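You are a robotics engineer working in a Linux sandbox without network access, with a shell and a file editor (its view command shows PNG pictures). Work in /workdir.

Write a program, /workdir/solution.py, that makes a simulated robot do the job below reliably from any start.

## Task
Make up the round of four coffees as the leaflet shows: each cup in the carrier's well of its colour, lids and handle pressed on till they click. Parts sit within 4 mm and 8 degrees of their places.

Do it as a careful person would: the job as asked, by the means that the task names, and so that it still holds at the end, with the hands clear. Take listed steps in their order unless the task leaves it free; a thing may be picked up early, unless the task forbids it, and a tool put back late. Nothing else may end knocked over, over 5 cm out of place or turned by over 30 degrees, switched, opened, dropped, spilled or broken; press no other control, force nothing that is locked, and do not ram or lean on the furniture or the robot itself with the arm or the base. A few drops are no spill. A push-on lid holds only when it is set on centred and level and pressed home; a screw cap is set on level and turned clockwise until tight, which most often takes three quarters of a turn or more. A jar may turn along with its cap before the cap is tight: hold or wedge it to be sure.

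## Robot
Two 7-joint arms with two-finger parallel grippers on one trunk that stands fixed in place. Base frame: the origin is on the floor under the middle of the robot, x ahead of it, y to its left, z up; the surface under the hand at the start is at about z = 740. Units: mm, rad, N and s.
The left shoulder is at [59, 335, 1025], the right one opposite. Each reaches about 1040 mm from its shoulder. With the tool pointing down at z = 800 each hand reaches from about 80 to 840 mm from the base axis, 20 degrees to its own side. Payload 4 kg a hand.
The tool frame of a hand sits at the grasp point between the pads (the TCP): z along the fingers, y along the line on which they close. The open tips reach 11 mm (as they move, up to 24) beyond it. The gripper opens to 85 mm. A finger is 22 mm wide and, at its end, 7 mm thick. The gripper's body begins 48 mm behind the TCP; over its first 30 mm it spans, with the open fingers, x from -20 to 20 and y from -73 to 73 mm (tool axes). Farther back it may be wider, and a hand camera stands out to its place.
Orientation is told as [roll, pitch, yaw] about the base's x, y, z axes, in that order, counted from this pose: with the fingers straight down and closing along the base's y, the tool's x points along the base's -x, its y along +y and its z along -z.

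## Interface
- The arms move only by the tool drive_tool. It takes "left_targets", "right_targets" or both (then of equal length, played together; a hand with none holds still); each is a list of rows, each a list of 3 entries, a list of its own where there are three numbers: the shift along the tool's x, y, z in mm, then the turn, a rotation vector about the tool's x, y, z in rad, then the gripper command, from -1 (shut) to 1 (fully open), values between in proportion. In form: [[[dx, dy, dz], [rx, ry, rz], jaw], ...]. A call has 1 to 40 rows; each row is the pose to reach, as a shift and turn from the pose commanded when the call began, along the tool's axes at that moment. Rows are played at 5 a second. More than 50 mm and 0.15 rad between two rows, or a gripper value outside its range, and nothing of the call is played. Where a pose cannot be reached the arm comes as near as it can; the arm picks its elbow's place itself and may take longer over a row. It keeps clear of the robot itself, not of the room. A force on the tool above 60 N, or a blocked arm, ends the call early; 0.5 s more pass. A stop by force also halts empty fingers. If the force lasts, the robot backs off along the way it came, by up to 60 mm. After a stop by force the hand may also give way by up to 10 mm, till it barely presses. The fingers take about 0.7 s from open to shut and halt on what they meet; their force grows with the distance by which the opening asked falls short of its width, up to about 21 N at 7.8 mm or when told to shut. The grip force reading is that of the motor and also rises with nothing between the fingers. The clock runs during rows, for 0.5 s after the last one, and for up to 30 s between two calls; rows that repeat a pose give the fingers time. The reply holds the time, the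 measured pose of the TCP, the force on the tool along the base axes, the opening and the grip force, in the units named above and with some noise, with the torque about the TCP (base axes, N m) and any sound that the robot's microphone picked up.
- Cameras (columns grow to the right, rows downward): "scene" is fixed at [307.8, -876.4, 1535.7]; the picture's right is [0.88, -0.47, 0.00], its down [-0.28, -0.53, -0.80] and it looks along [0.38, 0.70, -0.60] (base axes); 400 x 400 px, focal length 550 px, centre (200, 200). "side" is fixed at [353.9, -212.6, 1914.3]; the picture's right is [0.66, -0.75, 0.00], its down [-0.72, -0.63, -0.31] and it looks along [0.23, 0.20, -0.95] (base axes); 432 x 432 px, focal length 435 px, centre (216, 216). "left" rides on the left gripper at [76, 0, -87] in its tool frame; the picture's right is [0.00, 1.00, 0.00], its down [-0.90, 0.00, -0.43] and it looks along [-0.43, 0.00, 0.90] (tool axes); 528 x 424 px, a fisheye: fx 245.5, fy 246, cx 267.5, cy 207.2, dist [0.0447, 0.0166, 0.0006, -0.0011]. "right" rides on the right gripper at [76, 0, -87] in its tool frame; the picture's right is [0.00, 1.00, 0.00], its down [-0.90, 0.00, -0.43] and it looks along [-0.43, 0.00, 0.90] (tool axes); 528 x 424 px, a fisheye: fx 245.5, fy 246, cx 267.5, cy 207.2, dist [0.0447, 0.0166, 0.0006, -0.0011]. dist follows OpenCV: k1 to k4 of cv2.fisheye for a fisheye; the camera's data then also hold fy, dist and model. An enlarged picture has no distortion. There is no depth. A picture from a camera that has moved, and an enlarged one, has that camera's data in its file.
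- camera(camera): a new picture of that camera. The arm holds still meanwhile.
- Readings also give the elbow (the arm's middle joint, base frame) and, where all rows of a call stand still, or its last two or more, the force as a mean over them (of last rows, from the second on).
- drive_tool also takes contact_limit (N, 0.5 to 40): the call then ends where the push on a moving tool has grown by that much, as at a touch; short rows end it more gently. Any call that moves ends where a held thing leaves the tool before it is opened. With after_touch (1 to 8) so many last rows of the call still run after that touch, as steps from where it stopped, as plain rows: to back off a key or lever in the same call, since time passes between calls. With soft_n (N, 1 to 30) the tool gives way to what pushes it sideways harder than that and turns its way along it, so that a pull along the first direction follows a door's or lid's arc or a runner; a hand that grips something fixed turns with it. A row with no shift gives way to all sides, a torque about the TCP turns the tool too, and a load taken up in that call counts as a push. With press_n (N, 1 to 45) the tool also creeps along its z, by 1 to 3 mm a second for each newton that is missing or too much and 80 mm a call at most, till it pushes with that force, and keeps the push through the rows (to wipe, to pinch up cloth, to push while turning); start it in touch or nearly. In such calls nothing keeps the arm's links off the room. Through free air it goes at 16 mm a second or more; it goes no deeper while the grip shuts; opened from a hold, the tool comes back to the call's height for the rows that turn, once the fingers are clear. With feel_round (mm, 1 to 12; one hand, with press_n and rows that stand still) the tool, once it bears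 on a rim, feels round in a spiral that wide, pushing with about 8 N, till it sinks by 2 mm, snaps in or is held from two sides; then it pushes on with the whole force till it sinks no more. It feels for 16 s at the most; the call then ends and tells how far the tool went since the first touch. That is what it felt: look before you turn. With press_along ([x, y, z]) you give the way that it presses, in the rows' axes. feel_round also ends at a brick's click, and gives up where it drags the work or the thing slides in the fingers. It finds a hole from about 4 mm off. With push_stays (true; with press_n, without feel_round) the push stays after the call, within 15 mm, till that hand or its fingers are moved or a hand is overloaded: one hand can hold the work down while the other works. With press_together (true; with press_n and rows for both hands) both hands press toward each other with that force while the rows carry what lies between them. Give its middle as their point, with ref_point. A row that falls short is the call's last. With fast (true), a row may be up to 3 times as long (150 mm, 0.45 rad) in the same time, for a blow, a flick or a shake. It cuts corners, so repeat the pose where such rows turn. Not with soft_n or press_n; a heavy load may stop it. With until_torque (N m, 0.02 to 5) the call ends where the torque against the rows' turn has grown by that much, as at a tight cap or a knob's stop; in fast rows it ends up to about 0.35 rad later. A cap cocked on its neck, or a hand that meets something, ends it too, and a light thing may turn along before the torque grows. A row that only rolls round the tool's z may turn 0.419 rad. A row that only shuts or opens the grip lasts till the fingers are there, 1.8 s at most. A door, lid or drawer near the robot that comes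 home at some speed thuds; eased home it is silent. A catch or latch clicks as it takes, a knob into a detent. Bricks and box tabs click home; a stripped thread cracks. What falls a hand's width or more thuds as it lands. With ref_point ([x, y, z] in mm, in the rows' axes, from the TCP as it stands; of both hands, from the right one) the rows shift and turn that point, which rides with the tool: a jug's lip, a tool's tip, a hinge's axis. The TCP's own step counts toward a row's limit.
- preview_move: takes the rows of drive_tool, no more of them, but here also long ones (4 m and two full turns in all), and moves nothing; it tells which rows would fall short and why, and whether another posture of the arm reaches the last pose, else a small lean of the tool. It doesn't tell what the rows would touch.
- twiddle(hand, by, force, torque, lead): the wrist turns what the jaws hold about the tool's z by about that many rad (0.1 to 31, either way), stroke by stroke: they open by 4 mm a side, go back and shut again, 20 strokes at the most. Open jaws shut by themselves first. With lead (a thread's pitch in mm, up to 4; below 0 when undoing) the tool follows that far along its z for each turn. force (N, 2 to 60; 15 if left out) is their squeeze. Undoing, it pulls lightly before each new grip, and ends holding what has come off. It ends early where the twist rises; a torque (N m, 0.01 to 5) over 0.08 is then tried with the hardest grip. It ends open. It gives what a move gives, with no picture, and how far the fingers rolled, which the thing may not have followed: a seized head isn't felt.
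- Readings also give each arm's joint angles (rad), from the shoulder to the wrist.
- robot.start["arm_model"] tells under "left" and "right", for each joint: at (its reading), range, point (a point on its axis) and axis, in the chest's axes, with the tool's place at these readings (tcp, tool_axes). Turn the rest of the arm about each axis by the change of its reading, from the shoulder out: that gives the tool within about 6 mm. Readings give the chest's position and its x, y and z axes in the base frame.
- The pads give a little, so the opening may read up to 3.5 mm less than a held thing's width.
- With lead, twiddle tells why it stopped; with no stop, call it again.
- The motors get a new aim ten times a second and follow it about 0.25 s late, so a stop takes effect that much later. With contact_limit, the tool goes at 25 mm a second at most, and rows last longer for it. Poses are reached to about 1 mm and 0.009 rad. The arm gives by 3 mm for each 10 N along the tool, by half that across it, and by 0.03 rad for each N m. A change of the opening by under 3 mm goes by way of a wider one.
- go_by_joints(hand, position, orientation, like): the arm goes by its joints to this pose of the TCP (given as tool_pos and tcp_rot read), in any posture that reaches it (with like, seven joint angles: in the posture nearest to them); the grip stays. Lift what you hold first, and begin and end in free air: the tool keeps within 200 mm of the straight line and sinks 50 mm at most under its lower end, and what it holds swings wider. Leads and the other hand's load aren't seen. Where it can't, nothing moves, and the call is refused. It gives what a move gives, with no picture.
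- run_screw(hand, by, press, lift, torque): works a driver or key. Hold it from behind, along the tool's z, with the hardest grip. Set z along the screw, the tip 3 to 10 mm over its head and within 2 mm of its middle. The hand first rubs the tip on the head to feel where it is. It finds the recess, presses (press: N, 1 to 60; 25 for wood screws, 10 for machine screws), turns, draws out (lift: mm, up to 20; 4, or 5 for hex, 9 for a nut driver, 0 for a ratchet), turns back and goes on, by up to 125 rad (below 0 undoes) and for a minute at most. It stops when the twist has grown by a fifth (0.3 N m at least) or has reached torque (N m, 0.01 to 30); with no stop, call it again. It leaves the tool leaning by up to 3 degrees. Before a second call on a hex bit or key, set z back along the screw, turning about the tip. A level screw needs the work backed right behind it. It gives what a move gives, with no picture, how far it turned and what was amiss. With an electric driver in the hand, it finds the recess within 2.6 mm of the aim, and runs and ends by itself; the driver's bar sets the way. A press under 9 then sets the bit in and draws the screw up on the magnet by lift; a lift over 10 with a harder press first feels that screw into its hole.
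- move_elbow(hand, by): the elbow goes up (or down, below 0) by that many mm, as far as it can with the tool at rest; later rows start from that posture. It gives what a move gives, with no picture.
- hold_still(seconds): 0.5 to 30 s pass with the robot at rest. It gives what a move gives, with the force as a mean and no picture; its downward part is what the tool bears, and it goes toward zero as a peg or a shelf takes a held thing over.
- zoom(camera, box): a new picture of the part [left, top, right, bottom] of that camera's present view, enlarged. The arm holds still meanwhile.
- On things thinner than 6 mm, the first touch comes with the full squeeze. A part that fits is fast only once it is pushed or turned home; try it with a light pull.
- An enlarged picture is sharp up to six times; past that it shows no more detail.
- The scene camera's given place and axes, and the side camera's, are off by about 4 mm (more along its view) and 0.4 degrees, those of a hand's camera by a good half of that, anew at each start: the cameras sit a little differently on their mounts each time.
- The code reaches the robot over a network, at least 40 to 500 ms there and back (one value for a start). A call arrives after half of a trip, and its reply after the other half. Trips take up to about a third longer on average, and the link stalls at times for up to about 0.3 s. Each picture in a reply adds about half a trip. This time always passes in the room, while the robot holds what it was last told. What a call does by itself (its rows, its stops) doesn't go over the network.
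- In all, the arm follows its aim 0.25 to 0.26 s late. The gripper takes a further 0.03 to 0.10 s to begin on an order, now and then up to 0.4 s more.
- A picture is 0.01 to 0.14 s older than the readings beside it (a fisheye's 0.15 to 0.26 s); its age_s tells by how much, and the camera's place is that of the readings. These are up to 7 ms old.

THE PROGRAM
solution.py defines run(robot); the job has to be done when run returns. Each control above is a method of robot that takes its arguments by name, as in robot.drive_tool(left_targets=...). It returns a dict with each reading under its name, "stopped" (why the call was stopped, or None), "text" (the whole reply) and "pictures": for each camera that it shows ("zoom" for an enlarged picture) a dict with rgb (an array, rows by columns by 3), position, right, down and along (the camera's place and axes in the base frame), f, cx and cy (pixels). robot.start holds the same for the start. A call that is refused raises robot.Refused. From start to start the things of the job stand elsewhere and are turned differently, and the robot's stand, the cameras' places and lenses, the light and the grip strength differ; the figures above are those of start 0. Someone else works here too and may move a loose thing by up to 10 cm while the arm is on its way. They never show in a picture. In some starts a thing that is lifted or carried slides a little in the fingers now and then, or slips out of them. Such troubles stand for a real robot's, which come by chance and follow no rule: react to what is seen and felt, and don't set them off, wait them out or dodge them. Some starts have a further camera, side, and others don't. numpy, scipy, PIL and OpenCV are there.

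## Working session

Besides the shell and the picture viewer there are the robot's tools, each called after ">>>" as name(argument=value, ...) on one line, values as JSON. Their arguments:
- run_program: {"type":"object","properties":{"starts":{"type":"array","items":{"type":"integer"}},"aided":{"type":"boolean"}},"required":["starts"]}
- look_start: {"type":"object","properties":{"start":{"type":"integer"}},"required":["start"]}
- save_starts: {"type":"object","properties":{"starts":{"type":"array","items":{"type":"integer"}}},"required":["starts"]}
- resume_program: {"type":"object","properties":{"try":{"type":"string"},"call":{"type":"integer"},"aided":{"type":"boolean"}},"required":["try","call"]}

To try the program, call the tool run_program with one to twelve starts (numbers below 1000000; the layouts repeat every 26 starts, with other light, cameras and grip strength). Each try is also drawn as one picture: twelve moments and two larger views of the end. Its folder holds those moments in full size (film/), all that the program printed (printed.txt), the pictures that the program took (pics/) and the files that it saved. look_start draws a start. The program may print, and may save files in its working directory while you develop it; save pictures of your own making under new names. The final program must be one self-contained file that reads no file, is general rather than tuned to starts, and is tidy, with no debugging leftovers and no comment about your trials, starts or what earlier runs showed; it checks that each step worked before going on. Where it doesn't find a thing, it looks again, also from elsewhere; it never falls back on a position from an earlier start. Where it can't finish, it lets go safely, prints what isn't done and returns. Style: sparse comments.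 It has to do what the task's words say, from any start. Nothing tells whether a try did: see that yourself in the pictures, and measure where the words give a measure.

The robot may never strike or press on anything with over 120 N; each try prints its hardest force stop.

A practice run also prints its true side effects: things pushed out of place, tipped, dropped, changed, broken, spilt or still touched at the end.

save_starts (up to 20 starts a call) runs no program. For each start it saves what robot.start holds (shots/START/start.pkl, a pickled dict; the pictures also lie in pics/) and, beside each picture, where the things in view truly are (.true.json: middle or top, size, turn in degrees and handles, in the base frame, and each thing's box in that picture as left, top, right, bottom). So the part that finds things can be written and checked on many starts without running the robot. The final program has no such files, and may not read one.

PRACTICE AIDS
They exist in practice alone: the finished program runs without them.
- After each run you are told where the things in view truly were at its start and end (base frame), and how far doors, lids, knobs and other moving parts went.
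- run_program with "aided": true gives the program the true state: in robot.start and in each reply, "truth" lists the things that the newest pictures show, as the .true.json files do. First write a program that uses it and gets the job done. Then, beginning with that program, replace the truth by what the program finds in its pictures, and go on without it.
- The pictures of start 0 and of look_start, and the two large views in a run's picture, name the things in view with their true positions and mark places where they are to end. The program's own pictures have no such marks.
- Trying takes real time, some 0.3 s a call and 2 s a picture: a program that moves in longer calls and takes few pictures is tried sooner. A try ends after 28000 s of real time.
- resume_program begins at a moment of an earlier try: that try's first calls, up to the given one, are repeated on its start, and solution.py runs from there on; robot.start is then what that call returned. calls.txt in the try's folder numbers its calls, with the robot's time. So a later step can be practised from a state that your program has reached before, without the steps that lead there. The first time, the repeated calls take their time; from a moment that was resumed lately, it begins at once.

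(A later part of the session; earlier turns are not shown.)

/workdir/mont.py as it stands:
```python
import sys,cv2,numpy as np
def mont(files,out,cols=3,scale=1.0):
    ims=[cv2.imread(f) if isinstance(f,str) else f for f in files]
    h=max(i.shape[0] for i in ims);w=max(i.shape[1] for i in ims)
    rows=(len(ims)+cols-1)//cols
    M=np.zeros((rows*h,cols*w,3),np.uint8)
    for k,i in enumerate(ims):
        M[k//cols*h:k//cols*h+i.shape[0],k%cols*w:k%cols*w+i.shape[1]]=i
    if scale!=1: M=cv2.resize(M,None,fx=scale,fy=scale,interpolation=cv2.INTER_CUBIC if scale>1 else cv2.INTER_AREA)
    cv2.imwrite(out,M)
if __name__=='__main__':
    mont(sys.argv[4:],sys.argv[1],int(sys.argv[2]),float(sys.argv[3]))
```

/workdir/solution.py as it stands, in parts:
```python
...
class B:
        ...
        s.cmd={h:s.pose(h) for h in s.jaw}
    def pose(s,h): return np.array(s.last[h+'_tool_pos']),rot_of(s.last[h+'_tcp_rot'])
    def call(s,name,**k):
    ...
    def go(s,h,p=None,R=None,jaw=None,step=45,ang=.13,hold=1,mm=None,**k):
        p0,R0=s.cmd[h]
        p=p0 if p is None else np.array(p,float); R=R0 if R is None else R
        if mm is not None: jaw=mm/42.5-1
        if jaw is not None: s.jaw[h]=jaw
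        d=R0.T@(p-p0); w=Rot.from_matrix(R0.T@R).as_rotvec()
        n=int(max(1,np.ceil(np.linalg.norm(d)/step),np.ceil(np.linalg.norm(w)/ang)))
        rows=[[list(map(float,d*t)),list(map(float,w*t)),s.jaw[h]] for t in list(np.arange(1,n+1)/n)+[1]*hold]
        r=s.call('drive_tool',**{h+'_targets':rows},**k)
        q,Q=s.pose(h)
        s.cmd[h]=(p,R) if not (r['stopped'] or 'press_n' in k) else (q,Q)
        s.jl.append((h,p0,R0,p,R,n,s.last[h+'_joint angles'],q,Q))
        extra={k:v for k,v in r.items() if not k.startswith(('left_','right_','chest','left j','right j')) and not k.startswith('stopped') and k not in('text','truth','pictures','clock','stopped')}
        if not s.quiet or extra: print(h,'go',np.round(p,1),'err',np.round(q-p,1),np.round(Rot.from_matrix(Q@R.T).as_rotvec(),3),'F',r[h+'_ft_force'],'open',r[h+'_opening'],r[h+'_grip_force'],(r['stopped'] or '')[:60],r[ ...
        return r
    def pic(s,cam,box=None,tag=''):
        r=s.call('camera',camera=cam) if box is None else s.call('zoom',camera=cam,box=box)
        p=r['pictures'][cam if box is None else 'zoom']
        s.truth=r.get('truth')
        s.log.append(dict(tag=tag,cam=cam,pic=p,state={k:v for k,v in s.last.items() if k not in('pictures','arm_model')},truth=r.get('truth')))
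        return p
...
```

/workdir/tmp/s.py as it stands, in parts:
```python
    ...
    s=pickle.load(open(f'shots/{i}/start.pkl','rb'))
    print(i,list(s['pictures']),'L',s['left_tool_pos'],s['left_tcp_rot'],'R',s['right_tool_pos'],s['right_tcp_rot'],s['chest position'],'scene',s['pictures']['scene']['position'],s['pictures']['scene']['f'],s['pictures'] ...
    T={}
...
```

View /workdir/tmp/b.png

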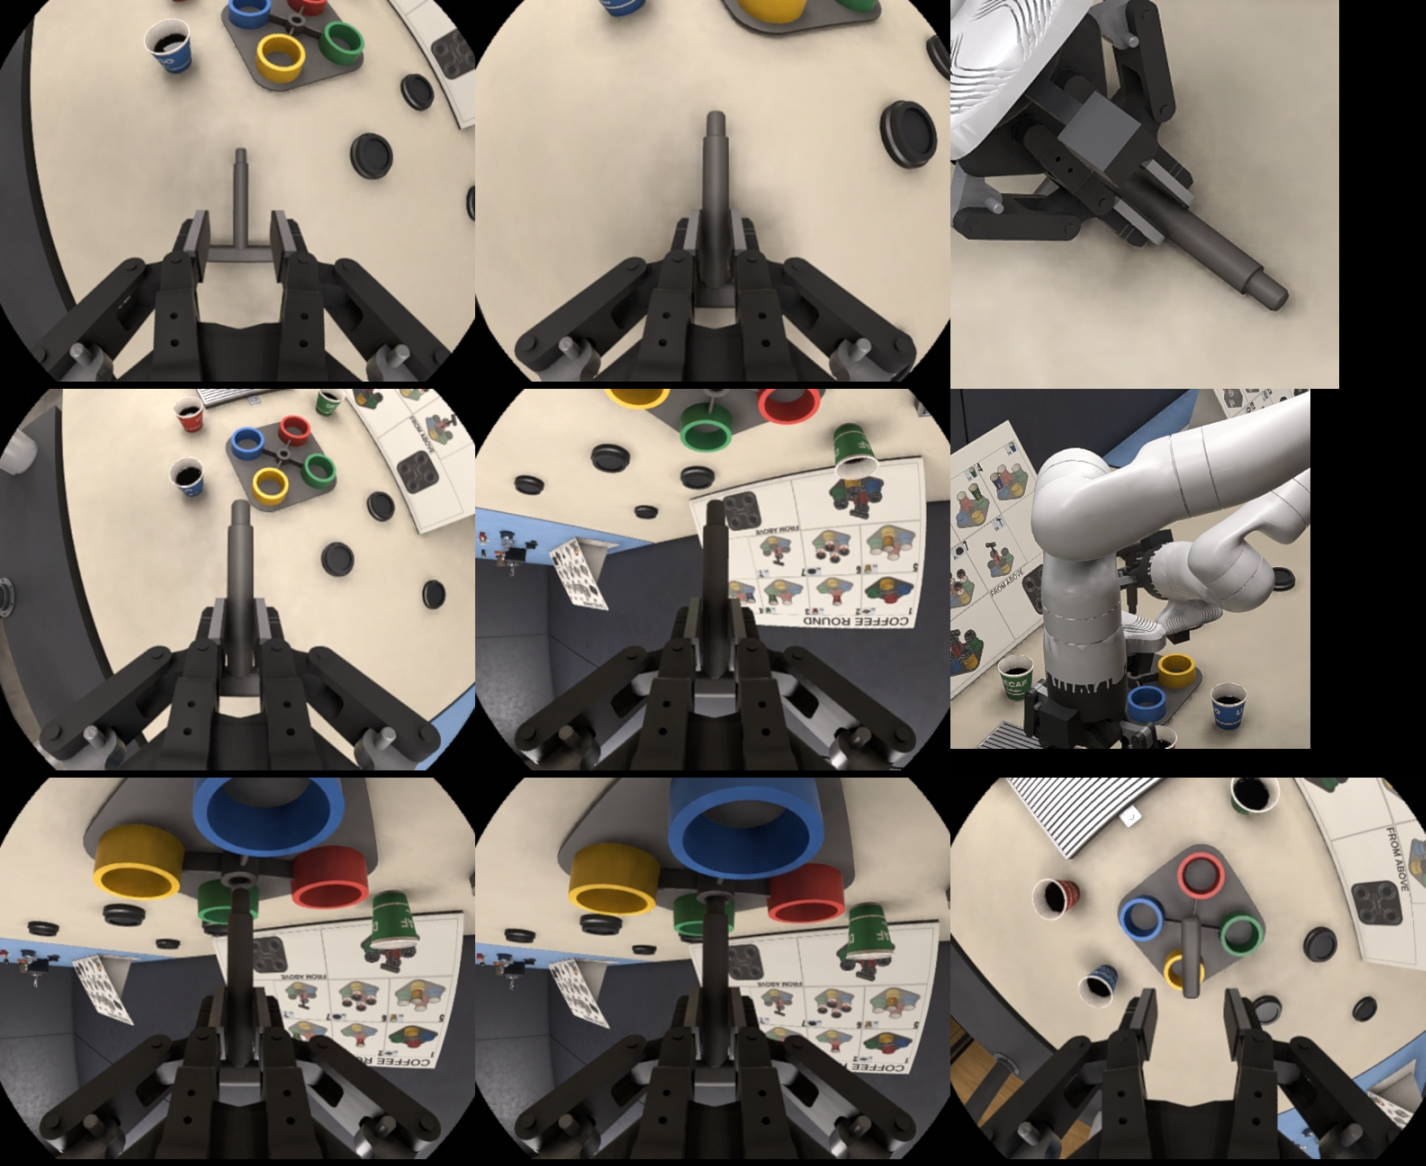

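```bash
cd /workdir; cat > dev/10_core.py <<'E'
"""Makes up the coffee round: four cups into their wells, four lids, then the handle.

Lengths are in mm and angles in rad, in the base frame unless a name says otherwise.
"""
from collections import namedtuple

import cv2
import numpy as np
from scipy.optimize import least_squares
from scipy.spatial.transform import Rotation

UP = np.array([0.0, 0.0, 1.0])
FINGERS_DOWN = np.diag([-1.0, 1.0, -1.0])
SIDE = {'left': 1, 'right': -1}
FULL_OPENING = 85.0

Pose = namedtuple('Pose', 'p R')


class Setback(Exception):
    """A step did not work out; it may be tried again after a new look."""


def turn(vector):
    return Rotation.from_rotvec(vector).as_matrix()


def turn_of(matrix):
    return Rotation.from_matrix(matrix).as_rotvec()


def spin(yaw):
    return turn(np.multiply.outer(yaw, UP))


def wrap(angle, period=2 * np.pi):
    return (angle + period / 2) % period - period / 2


def unit(v):
    return v / np.maximum(np.linalg.norm(v, axis=-1, keepdims=True), 1e-9)


def aim(yaw, tilt=0.0):
    """Tool axes. A positive tilt takes the camera under the hand, a negative one over it."""
    return spin(yaw) @ turn(np.multiply.outer(tilt, [0.0, -1.0, 0.0])) @ FINGERS_DOWN


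def yaw_of(R):
    return np.arctan2(-R[..., 0, 1], R[..., 1, 1])


def shifted(pose, by):
    return Pose(pose.p + by, pose.R)


def compose(a, b):
    return Pose(a.p + a.R @ b.p, a.R @ b.R)


def inverse(a):
    return Pose(-a.R.T @ a.p, a.R.T)


def place(pose, points):
    return points @ np.swapaxes(pose.R, -1, -2) + pose.p[..., None, :]


def sweep(a, b, yaw_change=None):
    """Closely spaced poses from a to b, turning about the vertical by yaw_change."""
    if yaw_change is None:
        yaw_change = wrap(yaw_of(b.R) - yaw_of(a.R))
    rest = turn_of(a.R.T @ spin(-yaw_change) @ b.R)
    count = 2 + int(max(np.linalg.norm(b.p - a.p) / 8, (abs(yaw_change) + np.linalg.norm(rest)) / 0.05))
    t = np.linspace(0, 1, count)
    return Pose(a.p + np.outer(t, b.p - a.p), spin(t * yaw_change) @ a.R @ turn(np.outer(t, rest)))


def join(paths):
    return Pose(np.concatenate([path.p for path in paths]), np.concatenate([path.R for path in paths]))


def pick(path, index):
    return Pose(path.p[index], path.R[index])


def paced(path, step, swing=0.125, ramp=2):
    """Poses along a path, one for each row, with a soft start and end."""
    angles = np.linalg.norm(turn_of(np.swapaxes(path.R[:-1], 1, 2) @ path.R[1:]), axis=1)
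    lengths = np.linalg.norm(np.diff(path.p, axis=0), axis=1)
    reached = np.concatenate([[0], np.cumsum(np.maximum(lengths / step, angles / swing) + 1e-9)])
    speeds = np.convolve(np.ones(int(np.ceil(reached[-1]))), np.ones(ramp))
    at = np.interp(np.cumsum(speeds) / speeds.sum() * reached[-1], reached, np.arange(len(reached)))
    i = np.minimum(at.astype(int), len(reached) - 2)
    t = (at - i)[:, None]
    return Pose(path.p[i] + t * (path.p[i + 1] - path.p[i]),
                path.R[i] @ turn(t * turn_of(np.swapaxes(path.R[i], 1, 2) @ path.R[i + 1])))


def tip_length(opening):
    """How far the fingertips reach beyond the TCP."""
    return np.sqrt(57.15 ** 2 - (opening / 2 - 5.5) ** 2) - 32.6


def box_corners(xs, ys, zs):
    return np.array([[x, y, z] for x in xs for y in ys for z in zs], float)


def hand_blocks(opening):
    """The fingers and the palm as convex blocks of eight corners, in tool axes."""
    half, tip = opening / 2, tip_length(opening)
    blocks = [box_corners((-20, 20), (-38, 38), (-80, -48))]
    for s in (-1, 1):
        blocks.append(box_corners((-11, 11), (s * half, s * (half + 7)), (tip - 38, tip)))
        for low, high in (((13.5, half + 7, half + 11, tip - 24), (13.5, half - 2, half + 25, tip - 44)),
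                          ((14.0, half + 10, half + 26, tip - 44), (14.0, 38, 72, -78)),
                          ((19.5, half - 3, half + 11, tip - 42), (19.5, 6, 20, -80))):
            blocks.append(np.array([[x * end[0], s * y, end[3]]
                                    for x in (-1, 1) for y in end[1:3] for end in (low, high)]))
    return blocks


class Link:
    """The connection to the robot; keeps the newest readings and counts clicks."""

    def __init__(self, robot):
        self.robot = robot
        self.readings = dict(robot.start)
        self.clicks = 0

    def call(self, control, **arguments):
        try:
            reply = getattr(self.robot, control)(**arguments)
        except self.robot.Refused as refusal:
            raise Setback(f'{control} was refused: {refusal}') from None
        self.readings.update(reply)
        sound = str(reply.get('heard', ''))
        self.clicks += 'snap' in sound or 'click' in sound
        return reply


class Arm:
    def __init__(self, link, name):
        self.link, self.name, self.side = link, name, SIDE[name]
        model = link.readings['arm_model'][name]
        points = np.array(model['point'])
        self.shoulder = points[1] + link.readings['chest position']
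        self.upper_arm = np.linalg.norm(points[3] - points[1])
        self.forearm = np.linalg.norm(points[5] - points[3])
        self.hand_length = np.linalg.norm(model['tcp'] - points[5])
        self.ordered = self.pose
        self.jaw = min(self.opening, FULL_OPENING)
        self.mount_error = np.zeros(6)

    def reading(self, what):
        return np.array(self.link.readings[f'{self.name}_{what}'], float)

    @property
    def pose(self):
        return Pose(self.reading('tool_pos'),
                    Rotation.from_euler('xyz', self.reading('tcp_rot')).as_matrix() @ FINGERS_DOWN)

    @property
    def opening(self):
        return float(self.reading('opening'))

    @property
    def force(self):
        return self.reading('ft_force')

    def posture(self, poses):
        """With the elbow up: spare reach, joints 5, 6 and 7."""
        x, y, z = np.moveaxis(poses.R, -1, 0)
        span = poses.p - self.hand_length * z - self.shoulder
        d = np.linalg.norm(span, axis=-1, keepdims=True)
        out = span / d
        lift = unit(UP - out * out[..., 2:])
        along = np.clip((self.forearm ** 2 + d ** 2 - self.upper_arm ** 2) / (2 * d * self.forearm), -1, 1)
        forearm = along * out - np.sqrt(1 - along ** 2) * lift
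        hinge = np.cross(lift, out)
        spare = np.minimum(self.upper_arm + self.forearm - d[..., 0], d[..., 0] - 290)
        twist = np.arctan2((z * hinge).sum(-1), (z * np.cross(hinge, forearm)).sum(-1))
        bend = np.arccos(np.clip((forearm * z).sum(-1), -1, 1))
        roll = -self.side * np.arctan2((forearm * y).sum(-1), (forearm * x).sum(-1))
        return spare, twist, bend, roll

    def strain(self, poses):
        """A cost for awkward postures, infinite for those out of reach."""
        spare, twist, bend, roll = self.posture(poses)
        within = (spare > 10) & (bend > 0.3) & (bend < 1.92) & (abs(twist) < 1.9) & (abs(roll) < 2.5)
        cost = sum(np.maximum(excess, 0) ** 2 for excess in (
            (45 - spare) / 35, (0.7 - bend) / 0.35, (bend - 1.7) / 0.25, (abs(twist) - 1.2) / 0.7,
            (abs(roll) - 1.7) / 0.7))
        return np.where(within, cost, np.inf)

    def rows(self, poses):
        start = self.ordered
        shifts, turns = (poses.p - start.p) @ start.R, turn_of(start.R.T @ poses.R)
        jaw = float(np.clip(2 * self.jaw / FULL_OPENING - 1, -1, 1))
        return [[shift.tolist(), vector.tolist(), jaw] for shift, vector in zip(shifts, turns)]

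    def can_follow(self, path):
        """Asks the robot itself whether the path is within its reach."""
        marks = np.unique(np.linspace(0, len(path.p) - 1, min(38, len(path.p))).round().astype(int))
        reply = self.link.call('preview_move', **{f'{self.name}_targets': self.rows(pick(path, marks))})
        return 'fall short' not in reply['text']

    def play(self, poses, **options):
        """Plays one row for each pose. Returns False if a touch ended the move early."""
        while len(poses.p):
            far = np.linalg.norm(turn_of(self.ordered.R.T @ poses.R), axis=1) > 2.9
            count = min(40, np.argmax(far) if far.any() else len(far))
            part, poses = pick(poses, slice(count)), pick(poses, slice(count, None))
            reply = self.link.call('drive_tool', **{f'{self.name}_targets': self.rows(part)}, **options)
            if 'out of reach' in reply['text']:
                self.ordered = self.pose
                raise Setback(f'the {self.name} arm fell short')
            if reply['stopped']:
                self.ordered = self.pose
                return False
            self.ordered = pick(part, -1)
        return True

    def follow(self, path, step=45, ramp=2):
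        if not self.play(paced(path, step, ramp=ramp)):
            raise Setback(f'the {self.name} hand was stopped on its way')
        if np.linalg.norm(self.pose.p - self.ordered.p) > 4:
            self.ordered = self.pose

    def move(self, pose, step=45):
        self.follow(sweep(self.ordered, pose), step)

    def rise(self, by, step=25):
        self.move(shifted(self.ordered, by * UP), step)

    def feel(self, by, limit, step=5):
        """Moves slowly till the push grows by limit. Returns True if it did."""
        path = sweep(self.ordered, shifted(self.ordered, by))
        return not self.play(paced(path, step, ramp=1), contact_limit=limit)

    def set_jaw(self, opening):
        self.jaw = opening
        self.play(pick(sweep(self.ordered, self.ordered), [0, 0, 0]))

    def settle(self, pose, point=np.zeros(3), tolerance=0.5):
        """Corrects the arm's sag and friction till a point on the tool is where pose has it."""
        self.move(pose, 20)
        for _ in range(4):
            now = self.pose
            miss = pose.p + pose.R @ point - now.p - now.R @ point
            lean = turn_of(pose.R @ now.R.T)
            if np.linalg.norm(miss * [1, 1, 0.5]) < tolerance and np.linalg.norm(lean) < 0.012:
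                break
            R = turn(0.8 * lean) @ self.ordered.R
            self.play(Pose((self.ordered.p + 0.8 * miss + (self.ordered.R - R) @ point)[None], R[None]))
E
cat > dev/collect1.py <<'E'

import pickle
def run(robot):
    link=Link(robot); arms={h:Arm(link,h) for h in SIDE}; log=[]
    def rec(cam,p,truth,tag): log.append(dict(cam=cam,pic=p,truth=truth,tag=tag,state={k:v for k,v in link.readings.items() if k not in('pictures','arm_model','truth')}))
    for c,p in robot.start['pictures'].items(): rec(c,p,robot.start['truth'],'start')
    def pic(cam,tag,box=None):
        r=link.call('camera',camera=cam) if box is None else link.call('zoom',camera=cam,box=box)
        rec(cam,r['pictures'][cam if box is None else 'zoom'],r['truth'],tag)
    def goto(a,pose):
        j7=a.reading('joint angles')[6]; best=None
        for k in(-1,0,1):
            path=sweep(a.ordered,pose,wrap(yaw_of(pose.R)-yaw_of(a.ordered.R))+2*np.pi*k)
            r=np.unwrap(a.posture(path)[3]); r+=2*np.pi*np.round((j7-r[0])/2/np.pi)
            if abs(r[-1])<np.pi: best=path
        ok=a.can_follow(best); a.follow(best)
        print(a.name,ok,np.round(a.pose.p-pose.p,1),np.round(a.posture(a.pose),2),a.reading('joint angles')[4:])
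    for a in arms.values():
        goto(a,Pose(np.array([520.,250*a.side,1020]),aim(np.pi,-.3))); pic(a.name,'survey')
    car=np.array([t for t in robot.start['truth'] if t['name']=='cup carrier'][0]['centre'],float)
    goto(arms['right'],Pose(np.array([380.,-500,1060]),aim(np.pi-.5,0)))
    for a in arms.values():
        az=np.arctan2(*(car-a.shoulder)[1::-1])
        for yaw,tilt,dist in ((np.pi,-.55,230),(np.pi-1.5,0,250),(np.pi+1.5,0,250)):
            R=aim(az+yaw,tilt); p=car-R@(np.array([76,0,-87])+dist*np.array([-.33,0,.94]))
            p[0]=min(p[0],690); p[2]=max(p[2],890)
            while not np.isfinite(a.strain(Pose(p,R))) and a.posture(Pose(p,R))[0]<25 and np.linalg.norm(p-a.shoulder)>500: p-=10*np.array([np.cos(az),np.sin(az),0])
            goto(a,Pose(p,R)); pic(a.name,'cal')
        pic(a.name,'calz',[120,40,420,340])
        if a.side>0: goto(a,Pose(np.array([380.,500*a.side,1060]),a.ordered.R))
    pickle.dump((robot.start['arm_model'],log),open('log.pkl','wb'))
E
cat dev/10_core.py dev/collect1.py > solution.py
```

```text
(no output)
```

>>> run_program(starts=[0,13], aided=true)

```text
start 0: the program ran to its end; ended at 49 s after 34 calls; force stops 0; side effects: none; picture: runs/008_start0/film.png
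truly, at the start (base frame, mm): cup carrier middle [672.0, 1.0, 755.0], turned -91.0 degrees; red espresso cup middle [800.0, 215.0, 767.0], turned -83.0 degrees; green espresso cup middle [601.0, 141.0, 767.0], turned -72.0 degrees; blue espresso cup middle [501.0, 34.0, 767.0], turned 42.0 degrees; yellow espresso cup middle [635.0, 320.0, 785.0], turned 62.0 degrees; espresso lid middle [772.0, -179.0, 748.0], turned -179.0 degrees; espresso lid middle [638.0, -220.0, 748.0], turned -32.0 degrees; espresso lid middle [748.0, -403.0, 748.0], turned -131.0 degrees; espresso lid middle [915.0, -269.0, 748.0], turned 106.0 degrees; carrier handle middle [488.0, -196.0, 748.0], turned 17.0 degrees
truly, at the end (base frame, mm): cup carrier middle [672.0, 1.0, 755.0], turned -91.0 degrees; red espresso cup middle [800.0, 215.0, 767.0], turned -83.0 degrees; green espresso cup middle [601.0, 141.0, 767.0], turned -72.0 degrees; blue espresso cup middle [501.0, 34.0, 767.0], turned 42.0 degrees; yellow espresso cup middle [635.0, 320.0, 785.0], turned 62.0 degrees; espresso lid middle [772.0, -179.0, 748.0], turned -179.0 degrees; espresso lid middle [638.0, -220.0, 748.0], turned -32.0 degrees; espresso lid middle [748.0, -403.0, 748.0], turned -131.0 degrees; espresso lid middle [915.0, -269.0, 748.0], turned 106.0 degrees; carrier handle middle [488.0, -196.0, 748.0], turned 17.0 degrees; leaflet middle [959.0, 25.0, 873.0], turned -92.0 degrees
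left True [-0.1  0.3  0.4] [ 1.8765e+02  9.0000e-02  8.9000e-01 -2.7000e-01] [ 0.094  0.883 -0.265]
right True [ 0.   1.1 -0.3] [ 1.8966e+02 -9.0000e-02  8.9000e-01 -2.7000e-01] [ 0.316  0.916 -0.468]
right True [-1.4 -0.1 -0.1] [ 2.0999e+02  0.0000e+00  1.3400e+00 -2.0000e-02] [ 0.047  1.339 -0.061]
left True [ 0.5 -0.6  0.6] [ 1.9785e+02  1.0000e-02  2.7000e-01 -1.0000e-02] [ 0.26   0.271 -0.222]
left True [-0.1  0.8 -1. ] [12.88  0.    1.61  1.49] [0.529 1.618 1.377]
left True [-0.   0.4 -0.2] [12.45  0.    1.62 -1.49] [ 0.246  1.602 -1.541]
left True [0.1 0.9 1.1] [209.84  -0.     1.34  -0.52] [ 0.026  1.34  -0.536]
right True [ 1.1 -1.5  1.7] [2.0005e+02 3.0000e-02 2.8000e-01 3.0000e-02] [ 0.82   0.365 -0.693]
right True [-0.3 -0.2  0.5] [19.17 -0.    1.57 -1.49] [ 0.213  1.548 -1.548]
right True [ 0.3 -0.3  0.5] [18.58 -0.    1.58  1.49] [0.548 1.587 1.34 ]

start 13: the program ran to its end; ended at 48 s after 34 calls; force stops 0; side effects: none; picture: runs/008_start13/film.png
truly, at the start (base frame, mm): cup carrier middle [696.0, -132.0, 755.0], turned -94.0 degrees; red espresso cup middle [561.0, 315.0, 767.0], turned 39.0 degrees; green espresso cup middle [475.0, 96.0, 767.0], turned 24.0 degrees; blue espresso cup middle [659.0, 243.0, 785.0], turned -6.0 degrees; yellow espresso cup middle [599.0, 90.0, 785.0], turned 98.0 degrees; espresso lid middle [624.0, -324.0, 748.0], turned -3.0 degrees; espresso lid middle [539.0, -108.0, 748.0], turned -177.0 degrees; espresso lid middle [750.0, -311.0, 748.0], turned 35.0 degrees; espresso lid middle [736.0, -483.0, 748.0], turned -163.0 degrees; carrier handle middle [412.0, -199.0, 748.0], turned 28.0 degrees
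truly, at the end (base frame, mm): cup carrier middle [696.0, -132.0, 755.0], turned -94.0 degrees; red espresso cup middle [561.0, 315.0, 767.0], turned 39.0 degrees; green espresso cup middle [475.0, 96.0, 767.0], turned 24.0 degrees; blue espresso cup middle [659.0, 243.0, 785.0], turned -6.0 degrees; yellow espresso cup middle [599.0, 90.0, 785.0], turned 98.0 degrees; espresso lid middle [624.0, -324.0, 748.0], turned -3.0 degrees; espresso lid middle [539.0, -108.0, 748.0], turned -177.0 degrees; espresso lid middle [750.0, -311.0, 748.0], turned 35.0 degrees; espresso lid middle [736.0, -483.0, 748.0], turned -163.0 degrees; carrier handle middle [412.0, -199.0, 748.0], turned 28.0 degrees; leaflet middle [912.0, -77.0, 873.0], turned -89.0 degrees
left True [ 0.  -0.1  0.4] [ 1.8801e+02  8.0000e-02  8.9000e-01 -2.6000e-01] [ 0.07   0.888 -0.241]
right False [-1.2 -0.5  0. ] [ 1.8681e+02 -8.0000e-02  8.8000e-01 -2.7000e-01] [ 0.244  0.895 -0.401]
right True [-0.5 -0.6  0.1] [ 2.1037e+02  0.0000e+00  1.3400e+00 -2.0000e-02] [ 0.023  1.337 -0.026]
left True [ 0.6  0.5 -0.4] [161.45  -0.     0.44   0.  ] [ 0.253  0.445 -0.18 ]
left True [-0.1 -0.4  0.4] [12.48 -0.    1.62  1.49] [0.476 1.625 1.386]
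left True [-0.3 -0.1  0. ] [19.47  0.    1.57 -1.5 ] [ 0.164  1.553 -1.539]
left True [ 0.3 -1.3  0.8] [208.04  -0.     1.34  -0.39] [-0.003  1.339 -0.374]
right True [ 0.5  0.2 -0.3] [1.7017e+02 2.0000e-02 2.1000e-01 2.0000e-02] [ 0.578  0.243 -0.513]
right True [-0.5 -0.3  0. ] [46.06 -0.    1.43 -1.5 ] [ 0.007  1.414 -1.492]
right True [ 0.  -0.   0.1] [42.93 -0.    1.44  1.49] [0.464 1.47  1.307]
```

```bash
cd /workdir; sed -i 's/^        print(a.name,ok.*$/        if not ok: print("preview false",a.name)/' dev/collect1.py; python3 - <<'E'
s=open('dev/10_core.py').read()
s=s.replace("""        jaw = float(np.clip(""","""        for i in range(1, len(turns)):
            other_way = turns[i] - 2 * np.pi * unit(turns[i])
            if np.linalg.norm(other_way - turns[i - 1]) < np.linalg.norm(turns[i] - turns[i - 1]):
                turns[i] = other_way
        jaw = float(np.clip(""")
open('dev/10_core.py','w').write(s)
E
cat dev/10_core.py dev/collect1.py > solution.py
python3 - <<'E'
import pickle,cv2,sys
sys.path.insert(0,'/workdir')
from mont import mont
L=pickle.load(open('/workdir/runs/008_start0/log.pkl','rb'))[1]
mont([l['pic']['rgb'][...,::-1] for l in L if l['tag'] in('survey','cal')][:6],'/workdir/tmp/b.png',3,0.9)
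E
```

```text
(no output)
```

View /workdir/tmp/b.png

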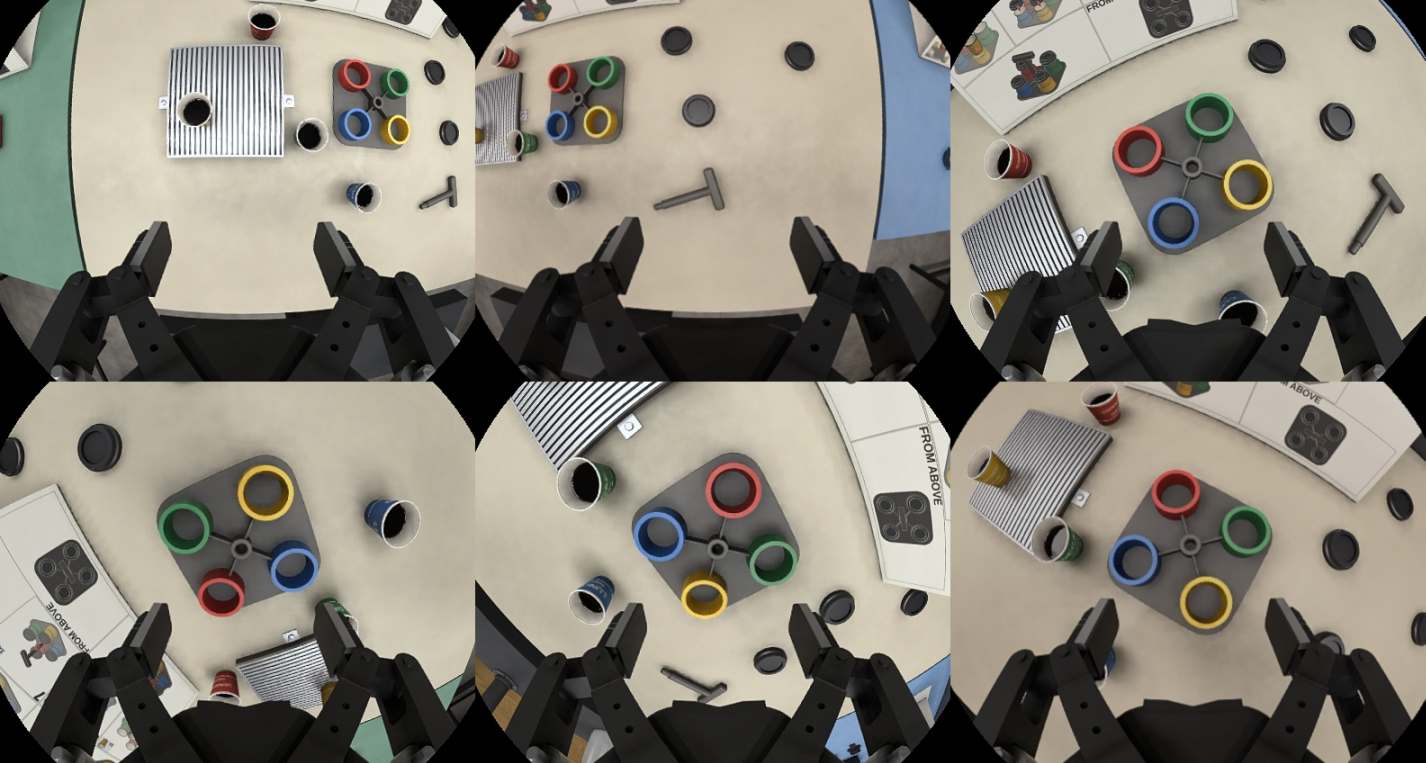

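>>> run_program(starts=[3,6,8,11,12,15,17], aided=true)

```text
start 3: the program ran to its end; ended at 53 s after 34 calls; force stops 0; side effects: none; picture: runs/009_start3/film.png
truly, at the start (base frame, mm): cup carrier middle [689.0, -89.0, 755.0], turned -96.0 degrees; red espresso cup middle [467.0, 206.0, 767.0], turned 43.0 degrees; green espresso cup middle [540.0, -83.0, 767.0], turned -67.0 degrees; blue espresso cup middle [487.0, 57.0, 767.0], turned -39.0 degrees; yellow espresso cup middle [740.0, 234.0, 767.0], turned -24.0 degrees; espresso lid middle [551.0, 14.0, 748.0], turned -6.0 degrees; espresso lid middle [702.0, -289.0, 748.0], turned -42.0 degrees; espresso lid middle [458.0, -132.0, 748.0], turned -114.0 degrees; espresso lid middle [675.0, -396.0, 748.0], turned -49.0 degrees; carrier handle middle [441.0, -281.0, 748.0], turned -12.0 degrees
truly, at the end (base frame, mm): cup carrier middle [689.0, -89.0, 755.0], turned -96.0 degrees; red espresso cup middle [467.0, 206.0, 767.0], turned 43.0 degrees; green espresso cup middle [540.0, -83.0, 767.0], turned -67.0 degrees; blue espresso cup middle [487.0, 57.0, 767.0], turned -39.0 degrees; yellow espresso cup middle [740.0, 234.0, 767.0], turned -24.0 degrees; espresso lid middle [551.0, 14.0, 748.0], turned -6.0 degrees; espresso lid middle [702.0, -289.0, 748.0], turned -42.0 degrees; espresso lid middle [458.0, -132.0, 748.0], turned -114.0 degrees; espresso lid middle [675.0, -396.0, 748.0], turned -49.0 degrees; carrier handle middle [441.0, -281.0, 748.0], turned -12.0 degrees; leaflet middle [907.0, -10.0, 873.0], turned -86.0 degrees

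start 6: the program ran to its end; ended at 48 s after 34 calls; force stops 0; side effects: none; picture: runs/009_start6/film.png
truly, at the start (base frame, mm): cup carrier middle [665.0, 10.0, 755.0], turned -90.0 degrees; red espresso cup middle [804.0, 66.0, 767.0], turned -132.0 degrees; green espresso cup middle [492.0, 121.0, 767.0], turned -56.0 degrees; blue espresso cup middle [545.0, 294.0, 767.0], turned 95.0 degrees; yellow espresso cup middle [646.0, 322.0, 785.0], turned 33.0 degrees; espresso lid middle [499.0, -36.0, 748.0], turned -73.0 degrees; espresso lid middle [509.0, -329.0, 748.0], turned 32.0 degrees; espresso lid middle [673.0, -207.0, 748.0], turned -9.0 degrees; espresso lid middle [934.0, -261.0, 748.0], turned -168.0 degrees; carrier handle middle [551.0, -184.0, 748.0], turned 13.0 degrees
truly, at the end (base frame, mm): cup carrier middle [665.0, 10.0, 755.0], turned -90.0 degrees; red espresso cup middle [804.0, 66.0, 767.0], turned -132.0 degrees; green espresso cup middle [492.0, 121.0, 767.0], turned -56.0 degrees; blue espresso cup middle [545.0, 294.0, 767.0], turned 95.0 degrees; yellow espresso cup middle [646.0, 322.0, 785.0], turned 33.0 degrees; espresso lid middle [499.0, -36.0, 748.0], turned -73.0 degrees; espresso lid middle [509.0, -329.0, 748.0], turned 32.0 degrees; espresso lid middle [673.0, -207.0, 748.0], turned -9.0 degrees; espresso lid middle [934.0, -261.0, 748.0], turned -168.0 degrees; carrier handle middle [551.0, -184.0, 748.0], turned 13.0 degrees; leaflet middle [968.0, 19.0, 873.0], turned -89.0 degrees

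start 8: the program ran to its end; ended at 48 s after 34 calls; force stops 0; side effects: none; picture: runs/009_start8/film.png
truly, at the start (base frame, mm): cup carrier middle [634.0, -56.0, 755.0], turned -89.0 degrees; red espresso cup middle [480.0, -99.0, 767.0], turned 88.0 degrees; green espresso cup middle [478.0, 50.0, 767.0], turned -4.0 degrees; blue espresso cup middle [685.0, 105.0, 767.0], turned 133.0 degrees; yellow espresso cup middle [548.0, 208.0, 785.0], turned -52.0 degrees; espresso lid middle [748.0, 98.0, 748.0], turned -167.0 degrees; espresso lid middle [803.0, -338.0, 748.0], turned -154.0 degrees; espresso lid middle [686.0, -201.0, 748.0], turned -133.0 degrees; espresso lid middle [603.0, -347.0, 748.0], turned 165.0 degrees; carrier handle middle [528.0, -226.0, 748.0], turned -8.0 degrees; leaflet middle [905.0, -40.0, 873.0], turned -88.0 degrees
truly, at the end (base frame, mm): cup carrier middle [634.0, -56.0, 755.0], turned -89.0 degrees; red espresso cup middle [480.0, -99.0, 767.0], turned 88.0 degrees; green espresso cup middle [478.0, 50.0, 767.0], turned -4.0 degrees; blue espresso cup middle [685.0, 105.0, 767.0], turned 133.0 degrees; yellow espresso cup middle [548.0, 208.0, 785.0], turned -52.0 degrees; espresso lid middle [748.0, 98.0, 748.0], turned -167.0 degrees; espresso lid middle [803.0, -338.0, 748.0], turned -154.0 degrees; espresso lid middle [686.0, -201.0, 748.0], turned -133.0 degrees; espresso lid middle [603.0, -347.0, 748.0], turned 165.0 degrees; carrier handle middle [528.0, -226.0, 748.0], turned -8.0 degrees; leaflet middle [905.0, -40.0, 873.0], turned -88.0 degrees

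start 11: the program ran to its end; ended at 52 s after 34 calls; force stops 0; side effects: none; picture: runs/009_start11/film.png
truly, at the start (base frame, mm): cup carrier middle [605.0, 7.0, 755.0], turned -153.0 degrees; red espresso cup middle [640.0, 200.0, 785.0], turned 104.0 degrees; green espresso cup middle [713.0, 338.0, 785.0], turned -50.0 degrees; blue espresso cup middle [566.0, 403.0, 767.0], turned 131.0 degrees; yellow espresso cup middle [530.0, 259.0, 767.0], turned -127.0 degrees; espresso lid middle [688.0, -159.0, 748.0], turned -173.0 degrees; espresso lid middle [760.0, -243.0, 748.0], turned 98.0 degrees; espresso lid middle [620.0, -377.0, 748.0], turned 30.0 degrees; espresso lid middle [856.0, -371.0, 748.0], turned 125.0 degrees; carrier handle middle [491.0, -197.0, 748.0], turned 24.0 degrees
truly, at the end (base frame, mm): cup carrier middle [605.0, 7.0, 755.0], turned -153.0 degrees; red espresso cup middle [640.0, 200.0, 785.0], turned 104.0 degrees; green espresso cup middle [713.0, 338.0, 785.0], turned -50.0 degrees; blue espresso cup middle [566.0, 403.0, 767.0], turned 131.0 degrees; yellow espresso cup middle [530.0, 259.0, 767.0], turned -127.0 degrees; espresso lid middle [688.0, -159.0, 748.0], turned -173.0 degrees; espresso lid middle [760.0, -243.0, 748.0], turned 98.0 degrees; espresso lid middle [620.0, -377.0, 748.0], turned 30.0 degrees; espresso lid middle [856.0, -371.0, 748.0], turned 125.0 degrees; carrier handle middle [491.0, -197.0, 748.0], turned 24.0 degrees; leaflet middle [957.0, 43.0, 873.0], turned -93.0 degrees

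start 12: the program crashed; ended at 27 s after 16 calls; force stops 0; side effects: none; picture: runs/009_start12/film.png
truly, at the start (base frame, mm): cup carrier middle [414.0, -53.0, 755.0], turned -152.0 degrees; red espresso cup middle [666.0, 302.0, 785.0], turned 174.0 degrees; green espresso cup middle [764.0, 288.0, 767.0], turned -135.0 degrees; blue espresso cup middle [676.0, 221.0, 785.0], turned 122.0 degrees; yellow espresso cup middle [456.0, 149.0, 767.0], turned 98.0 degrees; espresso lid middle [652.0, -3.0, 748.0], turned -53.0 degrees; espresso lid middle [888.0, -313.0, 748.0], turned -74.0 degrees; espresso lid middle [533.0, -301.0, 748.0], turned 173.0 degrees; espresso lid middle [653.0, -404.0, 748.0], turned 93.0 degrees; carrier handle middle [662.0, -278.0, 748.0], turned 12.0 degrees; leaflet middle [889.0, -29.0, 873.0], turned -83.0 degrees
truly, at the end (base frame, mm): cup carrier middle [414.0, -53.0, 755.0], turned -152.0 degrees; red espresso cup middle [666.0, 302.0, 785.0], turned 174.0 degrees; green espresso cup middle [764.0, 288.0, 767.0], turned -135.0 degrees; blue espresso cup middle [676.0, 221.0, 785.0], turned 122.0 degrees; yellow espresso cup middle [456.0, 149.0, 767.0], turned 98.0 degrees; espresso lid middle [652.0, -3.0, 748.0], turned -53.0 degrees; espresso lid middle [888.0, -313.0, 748.0], turned -74.0 degrees; espresso lid middle [533.0, -301.0, 748.0], turned 173.0 degrees; espresso lid middle [653.0, -404.0, 748.0], turned 93.0 degrees; carrier handle middle [662.0, -278.0, 748.0], turned 12.0 degrees
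Traceback (most recent call last):
  File "solution.py", line 287, in run
    goto(a,Pose(p,R)); pic(a.name,'cal')
    ~~~~^^^^^^^^^^^^^
  File "solution.py", line 275, in goto
    ok=a.can_follow(best); a.follow(best)
                           ~~~~~~~~^^^^^^
  File "solution.py", line 229, in follow
    if not self.play(paced(path, step, ramp=ramp)):
           ~~~~~~~~~^^^^^^^^^^^^^^^^^^^^^^^^^^^^^^
  File "solution.py", line 221, in play
    raise Setback(f'the {self.name} arm fell short')
<run_path>.Setback: the left arm fell short

start 15: the program ran to its end; ended at 50 s after 34 calls; force stops 0; side effects: none; picture: runs/009_start15/film.png
truly, at the start (base frame, mm): cup carrier middle [637.0, -31.0, 755.0], turned 5.0 degrees; red espresso cup middle [750.0, 309.0, 767.0], turned 87.0 degrees; green espresso cup middle [534.0, 248.0, 785.0], turned -112.0 degrees; blue espresso cup middle [488.0, -136.0, 783.0], turned 146.0 degrees; yellow espresso cup middle [760.0, 202.0, 767.0], turned 52.0 degrees; espresso lid middle [749.0, -459.0, 748.0], turned 108.0 degrees; espresso lid middle [655.0, -322.0, 748.0], turned -82.0 degrees; espresso lid middle [483.0, -114.0, 748.0], turned -99.0 degrees; espresso lid middle [596.0, -412.0, 748.0], turned -116.0 degrees; carrier handle middle [446.0, -257.0, 748.0], turned -22.0 degrees
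truly, at the end (base frame, mm): cup carrier middle [637.0, -31.0, 755.0], turned 5.0 degrees; red espresso cup middle [750.0, 309.0, 767.0], turned 87.0 degrees; green espresso cup middle [534.0, 248.0, 785.0], turned -112.0 degrees; blue espresso cup middle [488.0, -136.0, 783.0], turned 146.0 degrees; yellow espresso cup middle [760.0, 202.0, 767.0], turned 52.0 degrees; espresso lid middle [749.0, -459.0, 748.0], turned 108.0 degrees; espresso lid middle [655.0, -322.0, 748.0], turned -82.0 degrees; espresso lid middle [483.0, -114.0, 748.0], turned -99.0 degrees; espresso lid middle [596.0, -412.0, 748.0], turned -116.0 degrees; carrier handle middle [446.0, -257.0, 748.0], turned -22.0 degrees; leaflet middle [890.0, -75.0, 873.0], turned -89.0 degrees

start 17: the program crashed; ended at 28 s after 13 calls; force stops 0; side effects: none; picture: runs/009_start17/film.png
truly, at the start (base frame, mm): cup carrier middle [486.0, 56.0, 755.0], turned 109.0 degrees; red espresso cup middle [744.0, 174.0, 767.0], turned 171.0 degrees; green espresso cup middle [533.0, 415.0, 785.0], turned 12.0 degrees; blue espresso cup middle [640.0, 208.0, 769.0], turned -11.0 degrees; yellow espresso cup middle [596.0, 309.0, 785.0], turned 171.0 degrees; espresso lid middle [697.0, 191.0, 748.0], turned -15.0 degrees; espresso lid middle [824.0, -222.0, 748.0], turned 106.0 degrees; espresso lid middle [720.0, 97.0, 748.0], turned -99.0 degrees; espresso lid middle [713.0, 2.0, 748.0], turned -145.0 degrees; carrier handle middle [582.0, -140.0, 748.0], turned -36.0 degrees
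truly, at the end (base frame, mm): cup carrier middle [486.0, 56.0, 755.0], turned 109.0 degrees; red espresso cup middle [744.0, 174.0, 767.0], turned 171.0 degrees; green espresso cup middle [533.0, 415.0, 785.0], turned 12.0 degrees; blue espresso cup middle [640.0, 208.0, 769.0], turned -11.0 degrees; yellow espresso cup middle [596.0, 309.0, 785.0], turned 171.0 degrees; espresso lid middle [697.0, 191.0, 748.0], turned -15.0 degrees; espresso lid middle [824.0, -222.0, 748.0], turned 106.0 degrees; espresso lid middle [720.0, 97.0, 748.0], turned -99.0 degrees; espresso lid middle [713.0, 2.0, 748.0], turned -145.0 degrees; carrier handle middle [582.0, -140.0, 748.0], turned -36.0 degrees; ring burr middle [525.0, -775.0, 751.0], turned -90.0 degrees
Traceback (most recent call last):
  File "solution.py", line 287, in run
    goto(a,Pose(p,R)); pic(a.name,'cal')
    ~~~~^^^^^^^^^^^^^
  File "solution.py", line 275, in goto
    ok=a.can_follow(best); a.follow(best)
                           ~~~~~~~~^^^^^^
  File "solution.py", line 229, in follow
    if not self.play(paced(path, step, ramp=ramp)):
           ~~~~~~~~~^^^^^^^^^^^^^^^^^^^^^^^^^^^^^^
  File "solution.py", line 221, in play
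    raise Setback(f'the {self.name} arm fell short')
<run_path>.Setback: the left arm fell short
```

```bash
cd /workdir; cat > dev/20_view.py <<'E'


COLOURS = ('red', 'green', 'blue', 'yellow')
NOMINAL_TABLE = 740.0


class View:
    """One picture with its camera. Colours are taken relative to the table's."""

    def __init__(self, picture, arm=None, white=None):
        self.data, self.arm = picture, arm
        self.rgb = np.asarray(picture['rgb'], np.float32)
        self.given = Pose(np.array(picture['position'], float),
                          Rotation.from_matrix(np.array([picture[k] for k in ('right', 'down', 'along')]).T).as_matrix())
        self.blocked = np.zeros(self.rgb.shape[:2], np.uint8)
        if picture.get('model') == 'fisheye':
            rows, columns = np.indices(self.blocked.shape)
            self.blocked[np.hypot(columns - picture['cx'], rows - picture['cy']) > 1.12 * picture['f']] = 1
        if arm:
            self.tool = arm.pose
            self.block_hand(arm.opening)
        self.white = self.table_colour() if white is None else white
        self.channels = self.split()

    @property
    def camera(self):
        if not self.arm:
            return self.given
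        return compose(self.given, Pose(self.arm.mount_error[:3], turn(self.arm.mount_error[3:])))

    def project(self, points):
        camera, data = self.camera, self.data
        local = (points - camera.p) @ camera.R
        if data.get('model') == 'fisheye':
            radius = np.hypot(local[..., 0], local[..., 1]) + 1e-9
            angle = np.minimum(np.arctan2(radius, local[..., 2]), 1.7)
            scale = angle * np.polyval([*data['dist'][::-1], 1], angle ** 2) / radius
        else:
            scale = 1 / np.maximum(local[..., 2], 1e-3)
        focal = [data['f'], data.get('fy', data['f'])]
        return local[..., :2] * scale[..., None] * focal + [data['cx'] - 0.5, data['cy'] - 0.5]

    def block_hand(self, opening):
        grow = max(1, round(self.data['f'] * 0.024))
        for block in hand_blocks(opening):
            outline = np.concatenate([block, (block[:, None] + block[None]).reshape(-1, 3) / 2])
            pixels = np.clip(self.project(place(self.tool, outline)), -5000, 5000)
            hull = cv2.convexHull(pixels.round().astype(np.int32))
            cv2.fillConvexPoly(self.blocked, hull, 1)
            cv2.polylines(self.blocked, [hull], True, 1, 2 * grow)

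    def read(self, image, pixels, outside=0):
        flat = np.asarray(pixels, np.float32).reshape(-1, 2)
        padded = np.concatenate([flat, np.zeros((-len(flat) % 512 or 512, 2), np.float32)]).reshape(-1, 512, 2)
        values = cv2.remap(image, padded, None, cv2.INTER_LINEAR, borderMode=cv2.BORDER_CONSTANT, borderValue=outside)
        return values.reshape(-1, *image.shape[2:])[:len(flat)].reshape(*pixels.shape[:-1], *image.shape[2:])

    def sees(self, pixels):
        return self.read(self.blocked, pixels, 1) == 0

    def table_colour(self):
        spots = np.stack(np.meshgrid(np.arange(330, 850, 8), np.arange(-500, 500, 8), NOMINAL_TABLE), -1)
        pixels = self.project(spots.reshape(-1, 3))
        colours = self.read(self.rgb, pixels[self.sees(pixels)])
        if len(colours) < 50:
            colours = self.rgb.reshape(-1, 3)
        return np.median(colours[colours.sum(1) >= np.quantile(colours.sum(1), 0.4)], axis=0)

    def split(self):
        r, g, b = np.moveaxis(self.rgb / self.white, -1, 0).astype(np.float32)
        grey = (r + g + b) / 3
        return {'grey': grey, 'red': r - g, 'green': g - r, 'blue': b - r, 'yellow': (r + g) / 2 - b}
E
cat > dev/data.py <<'E'
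import sys,pickle,glob,json,types,os
import numpy as np
sys.path[:0]=['/workdir','/workdir/dev']
from mont import mont
src=''.join(open(f).read() for f in sorted(glob.glob('/workdir/dev/[1-4][0-9]_*.py')))
open('/workdir/tmp/sol_mod.py','w').write(src); sys.path.insert(0,'/workdir/tmp')
import sol_mod as S
from sol_mod import *
np.set_printoptions(precision=2,suppress=True,linewidth=170)
AM=pickle.load(open('/workdir/shots/0/start.pkl','rb'))['arm_model']
class Rec:
    "a recorded picture set"
    def __init__(s,log):
        s.log=log; s.link=types.SimpleNamespace(readings=dict(log[0]['state'],arm_model=AM))
        s.arms={h:Arm(s.link,h) for h in SIDE}; s.white={}
    def view(s,i):
        l=s.log[i]; s.link.readings.update(l['state'])
        zoom=l['cam'] in SIDE and l['pic'].get('model')!='fisheye'
        v=View(l['pic'],s.arms.get(l['cam']),s.white.get(l['cam']) if zoom else None)
        s.white[l['cam']]=v.white; v.tag=l['tag']; v.cam=l['cam']; v.truth=l.get('truth'); return v
def load(path):
    d=pickle.load(open(path,'rb')); return Rec(d[1] if isinstance(d,tuple) else d)
def shot(i):
    st=pickle.load(open(f'/workdir/shots/{i}/start.pkl','rb'))
    return Rec([dict(cam=c,pic=p,tag='start',state={k:v for k,v in st.items() if k not in('pictures','arm_model')},truth=json.load(open(f'/workdir/shots/{i}/pics/000_{c}.true.json'))['things']) for c,p in st['pictures'].items()])
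def truth(r):
    T={}
    for l in r.log:
        for t in l['truth'] or []: T[(t['name'],tuple(t['centre']))]=t
    return list(T.values())
COLL=sorted(glob.glob('/workdir/runs/00[89]_*/log.pkl'))
def show(v,scale=1):
    im=v.rgb.astype(np.uint8).copy(); e=cv2.morphologyEx(v.blocked,cv2.MORPH_GRADIENT,np.ones((2,2)))>0; im[e]=(255,0,255)
    return cv2.resize(im[...,::-1],None,fx=scale,fy=scale,interpolation=cv2.INTER_CUBIC)
E
cat > tmp/t.py <<'E'
from data import *
ims=[]
r=load(COLL[0]); ims+=[show(r.view(i)) for i in (1,6)]
r=load('runs/005_start2/log.pkl'); ims+=[show(r.view(i)) for i in (0,1,7)]
r=load('runs/007_start2/log.pkl'); ims+=[show(r.view(i)) for i in (0,2)]
r=load('runs/004_start0/log.pkl'); ims+=[show(r.view(i)) for i in (2,3)]
mont(ims,'tmp/a.png',3,0.9)
for i in range(0,20):
    r=shot(i); T=truth(r); car=[t for t in T if t['name']=='cup carrier'][0]
    v=r.view(2); out=[]
    for k,c in enumerate(COLOURS):
        off=np.array([[-1,1],[1,1],[-1,-1],[1,-1]][k])*45.5
        P=np.array([*car['centre'][:2],771])+spin(np.radians(car['yaw']))@[*off,0]+24.7*np.array([[np.cos(a),np.sin(a),0] for a in np.linspace(0,6.28,40)])
        px=v.project(P); px=px[v.sees(px)]
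        out.append(np.median(v.read(v.rgb,px),0)/v.white if len(px)>10 else np.zeros(3))
    print(i,v.white.round(),*out)
E
PYTHONPATH=dev python3 tmp/t.py
```

```text
Traceback (most recent call last):
  File "/workdir/tmp/t.py", line 1, in <module>
    from data import *
  File "/workdir/dev/data.py", line 4, in <module>
    from mont import mont
  File "/workdir/mont.py", line 1, in <module>
    import sys,cv2,numpy as np
ModuleNotFoundError: No module named 'cv2'
```

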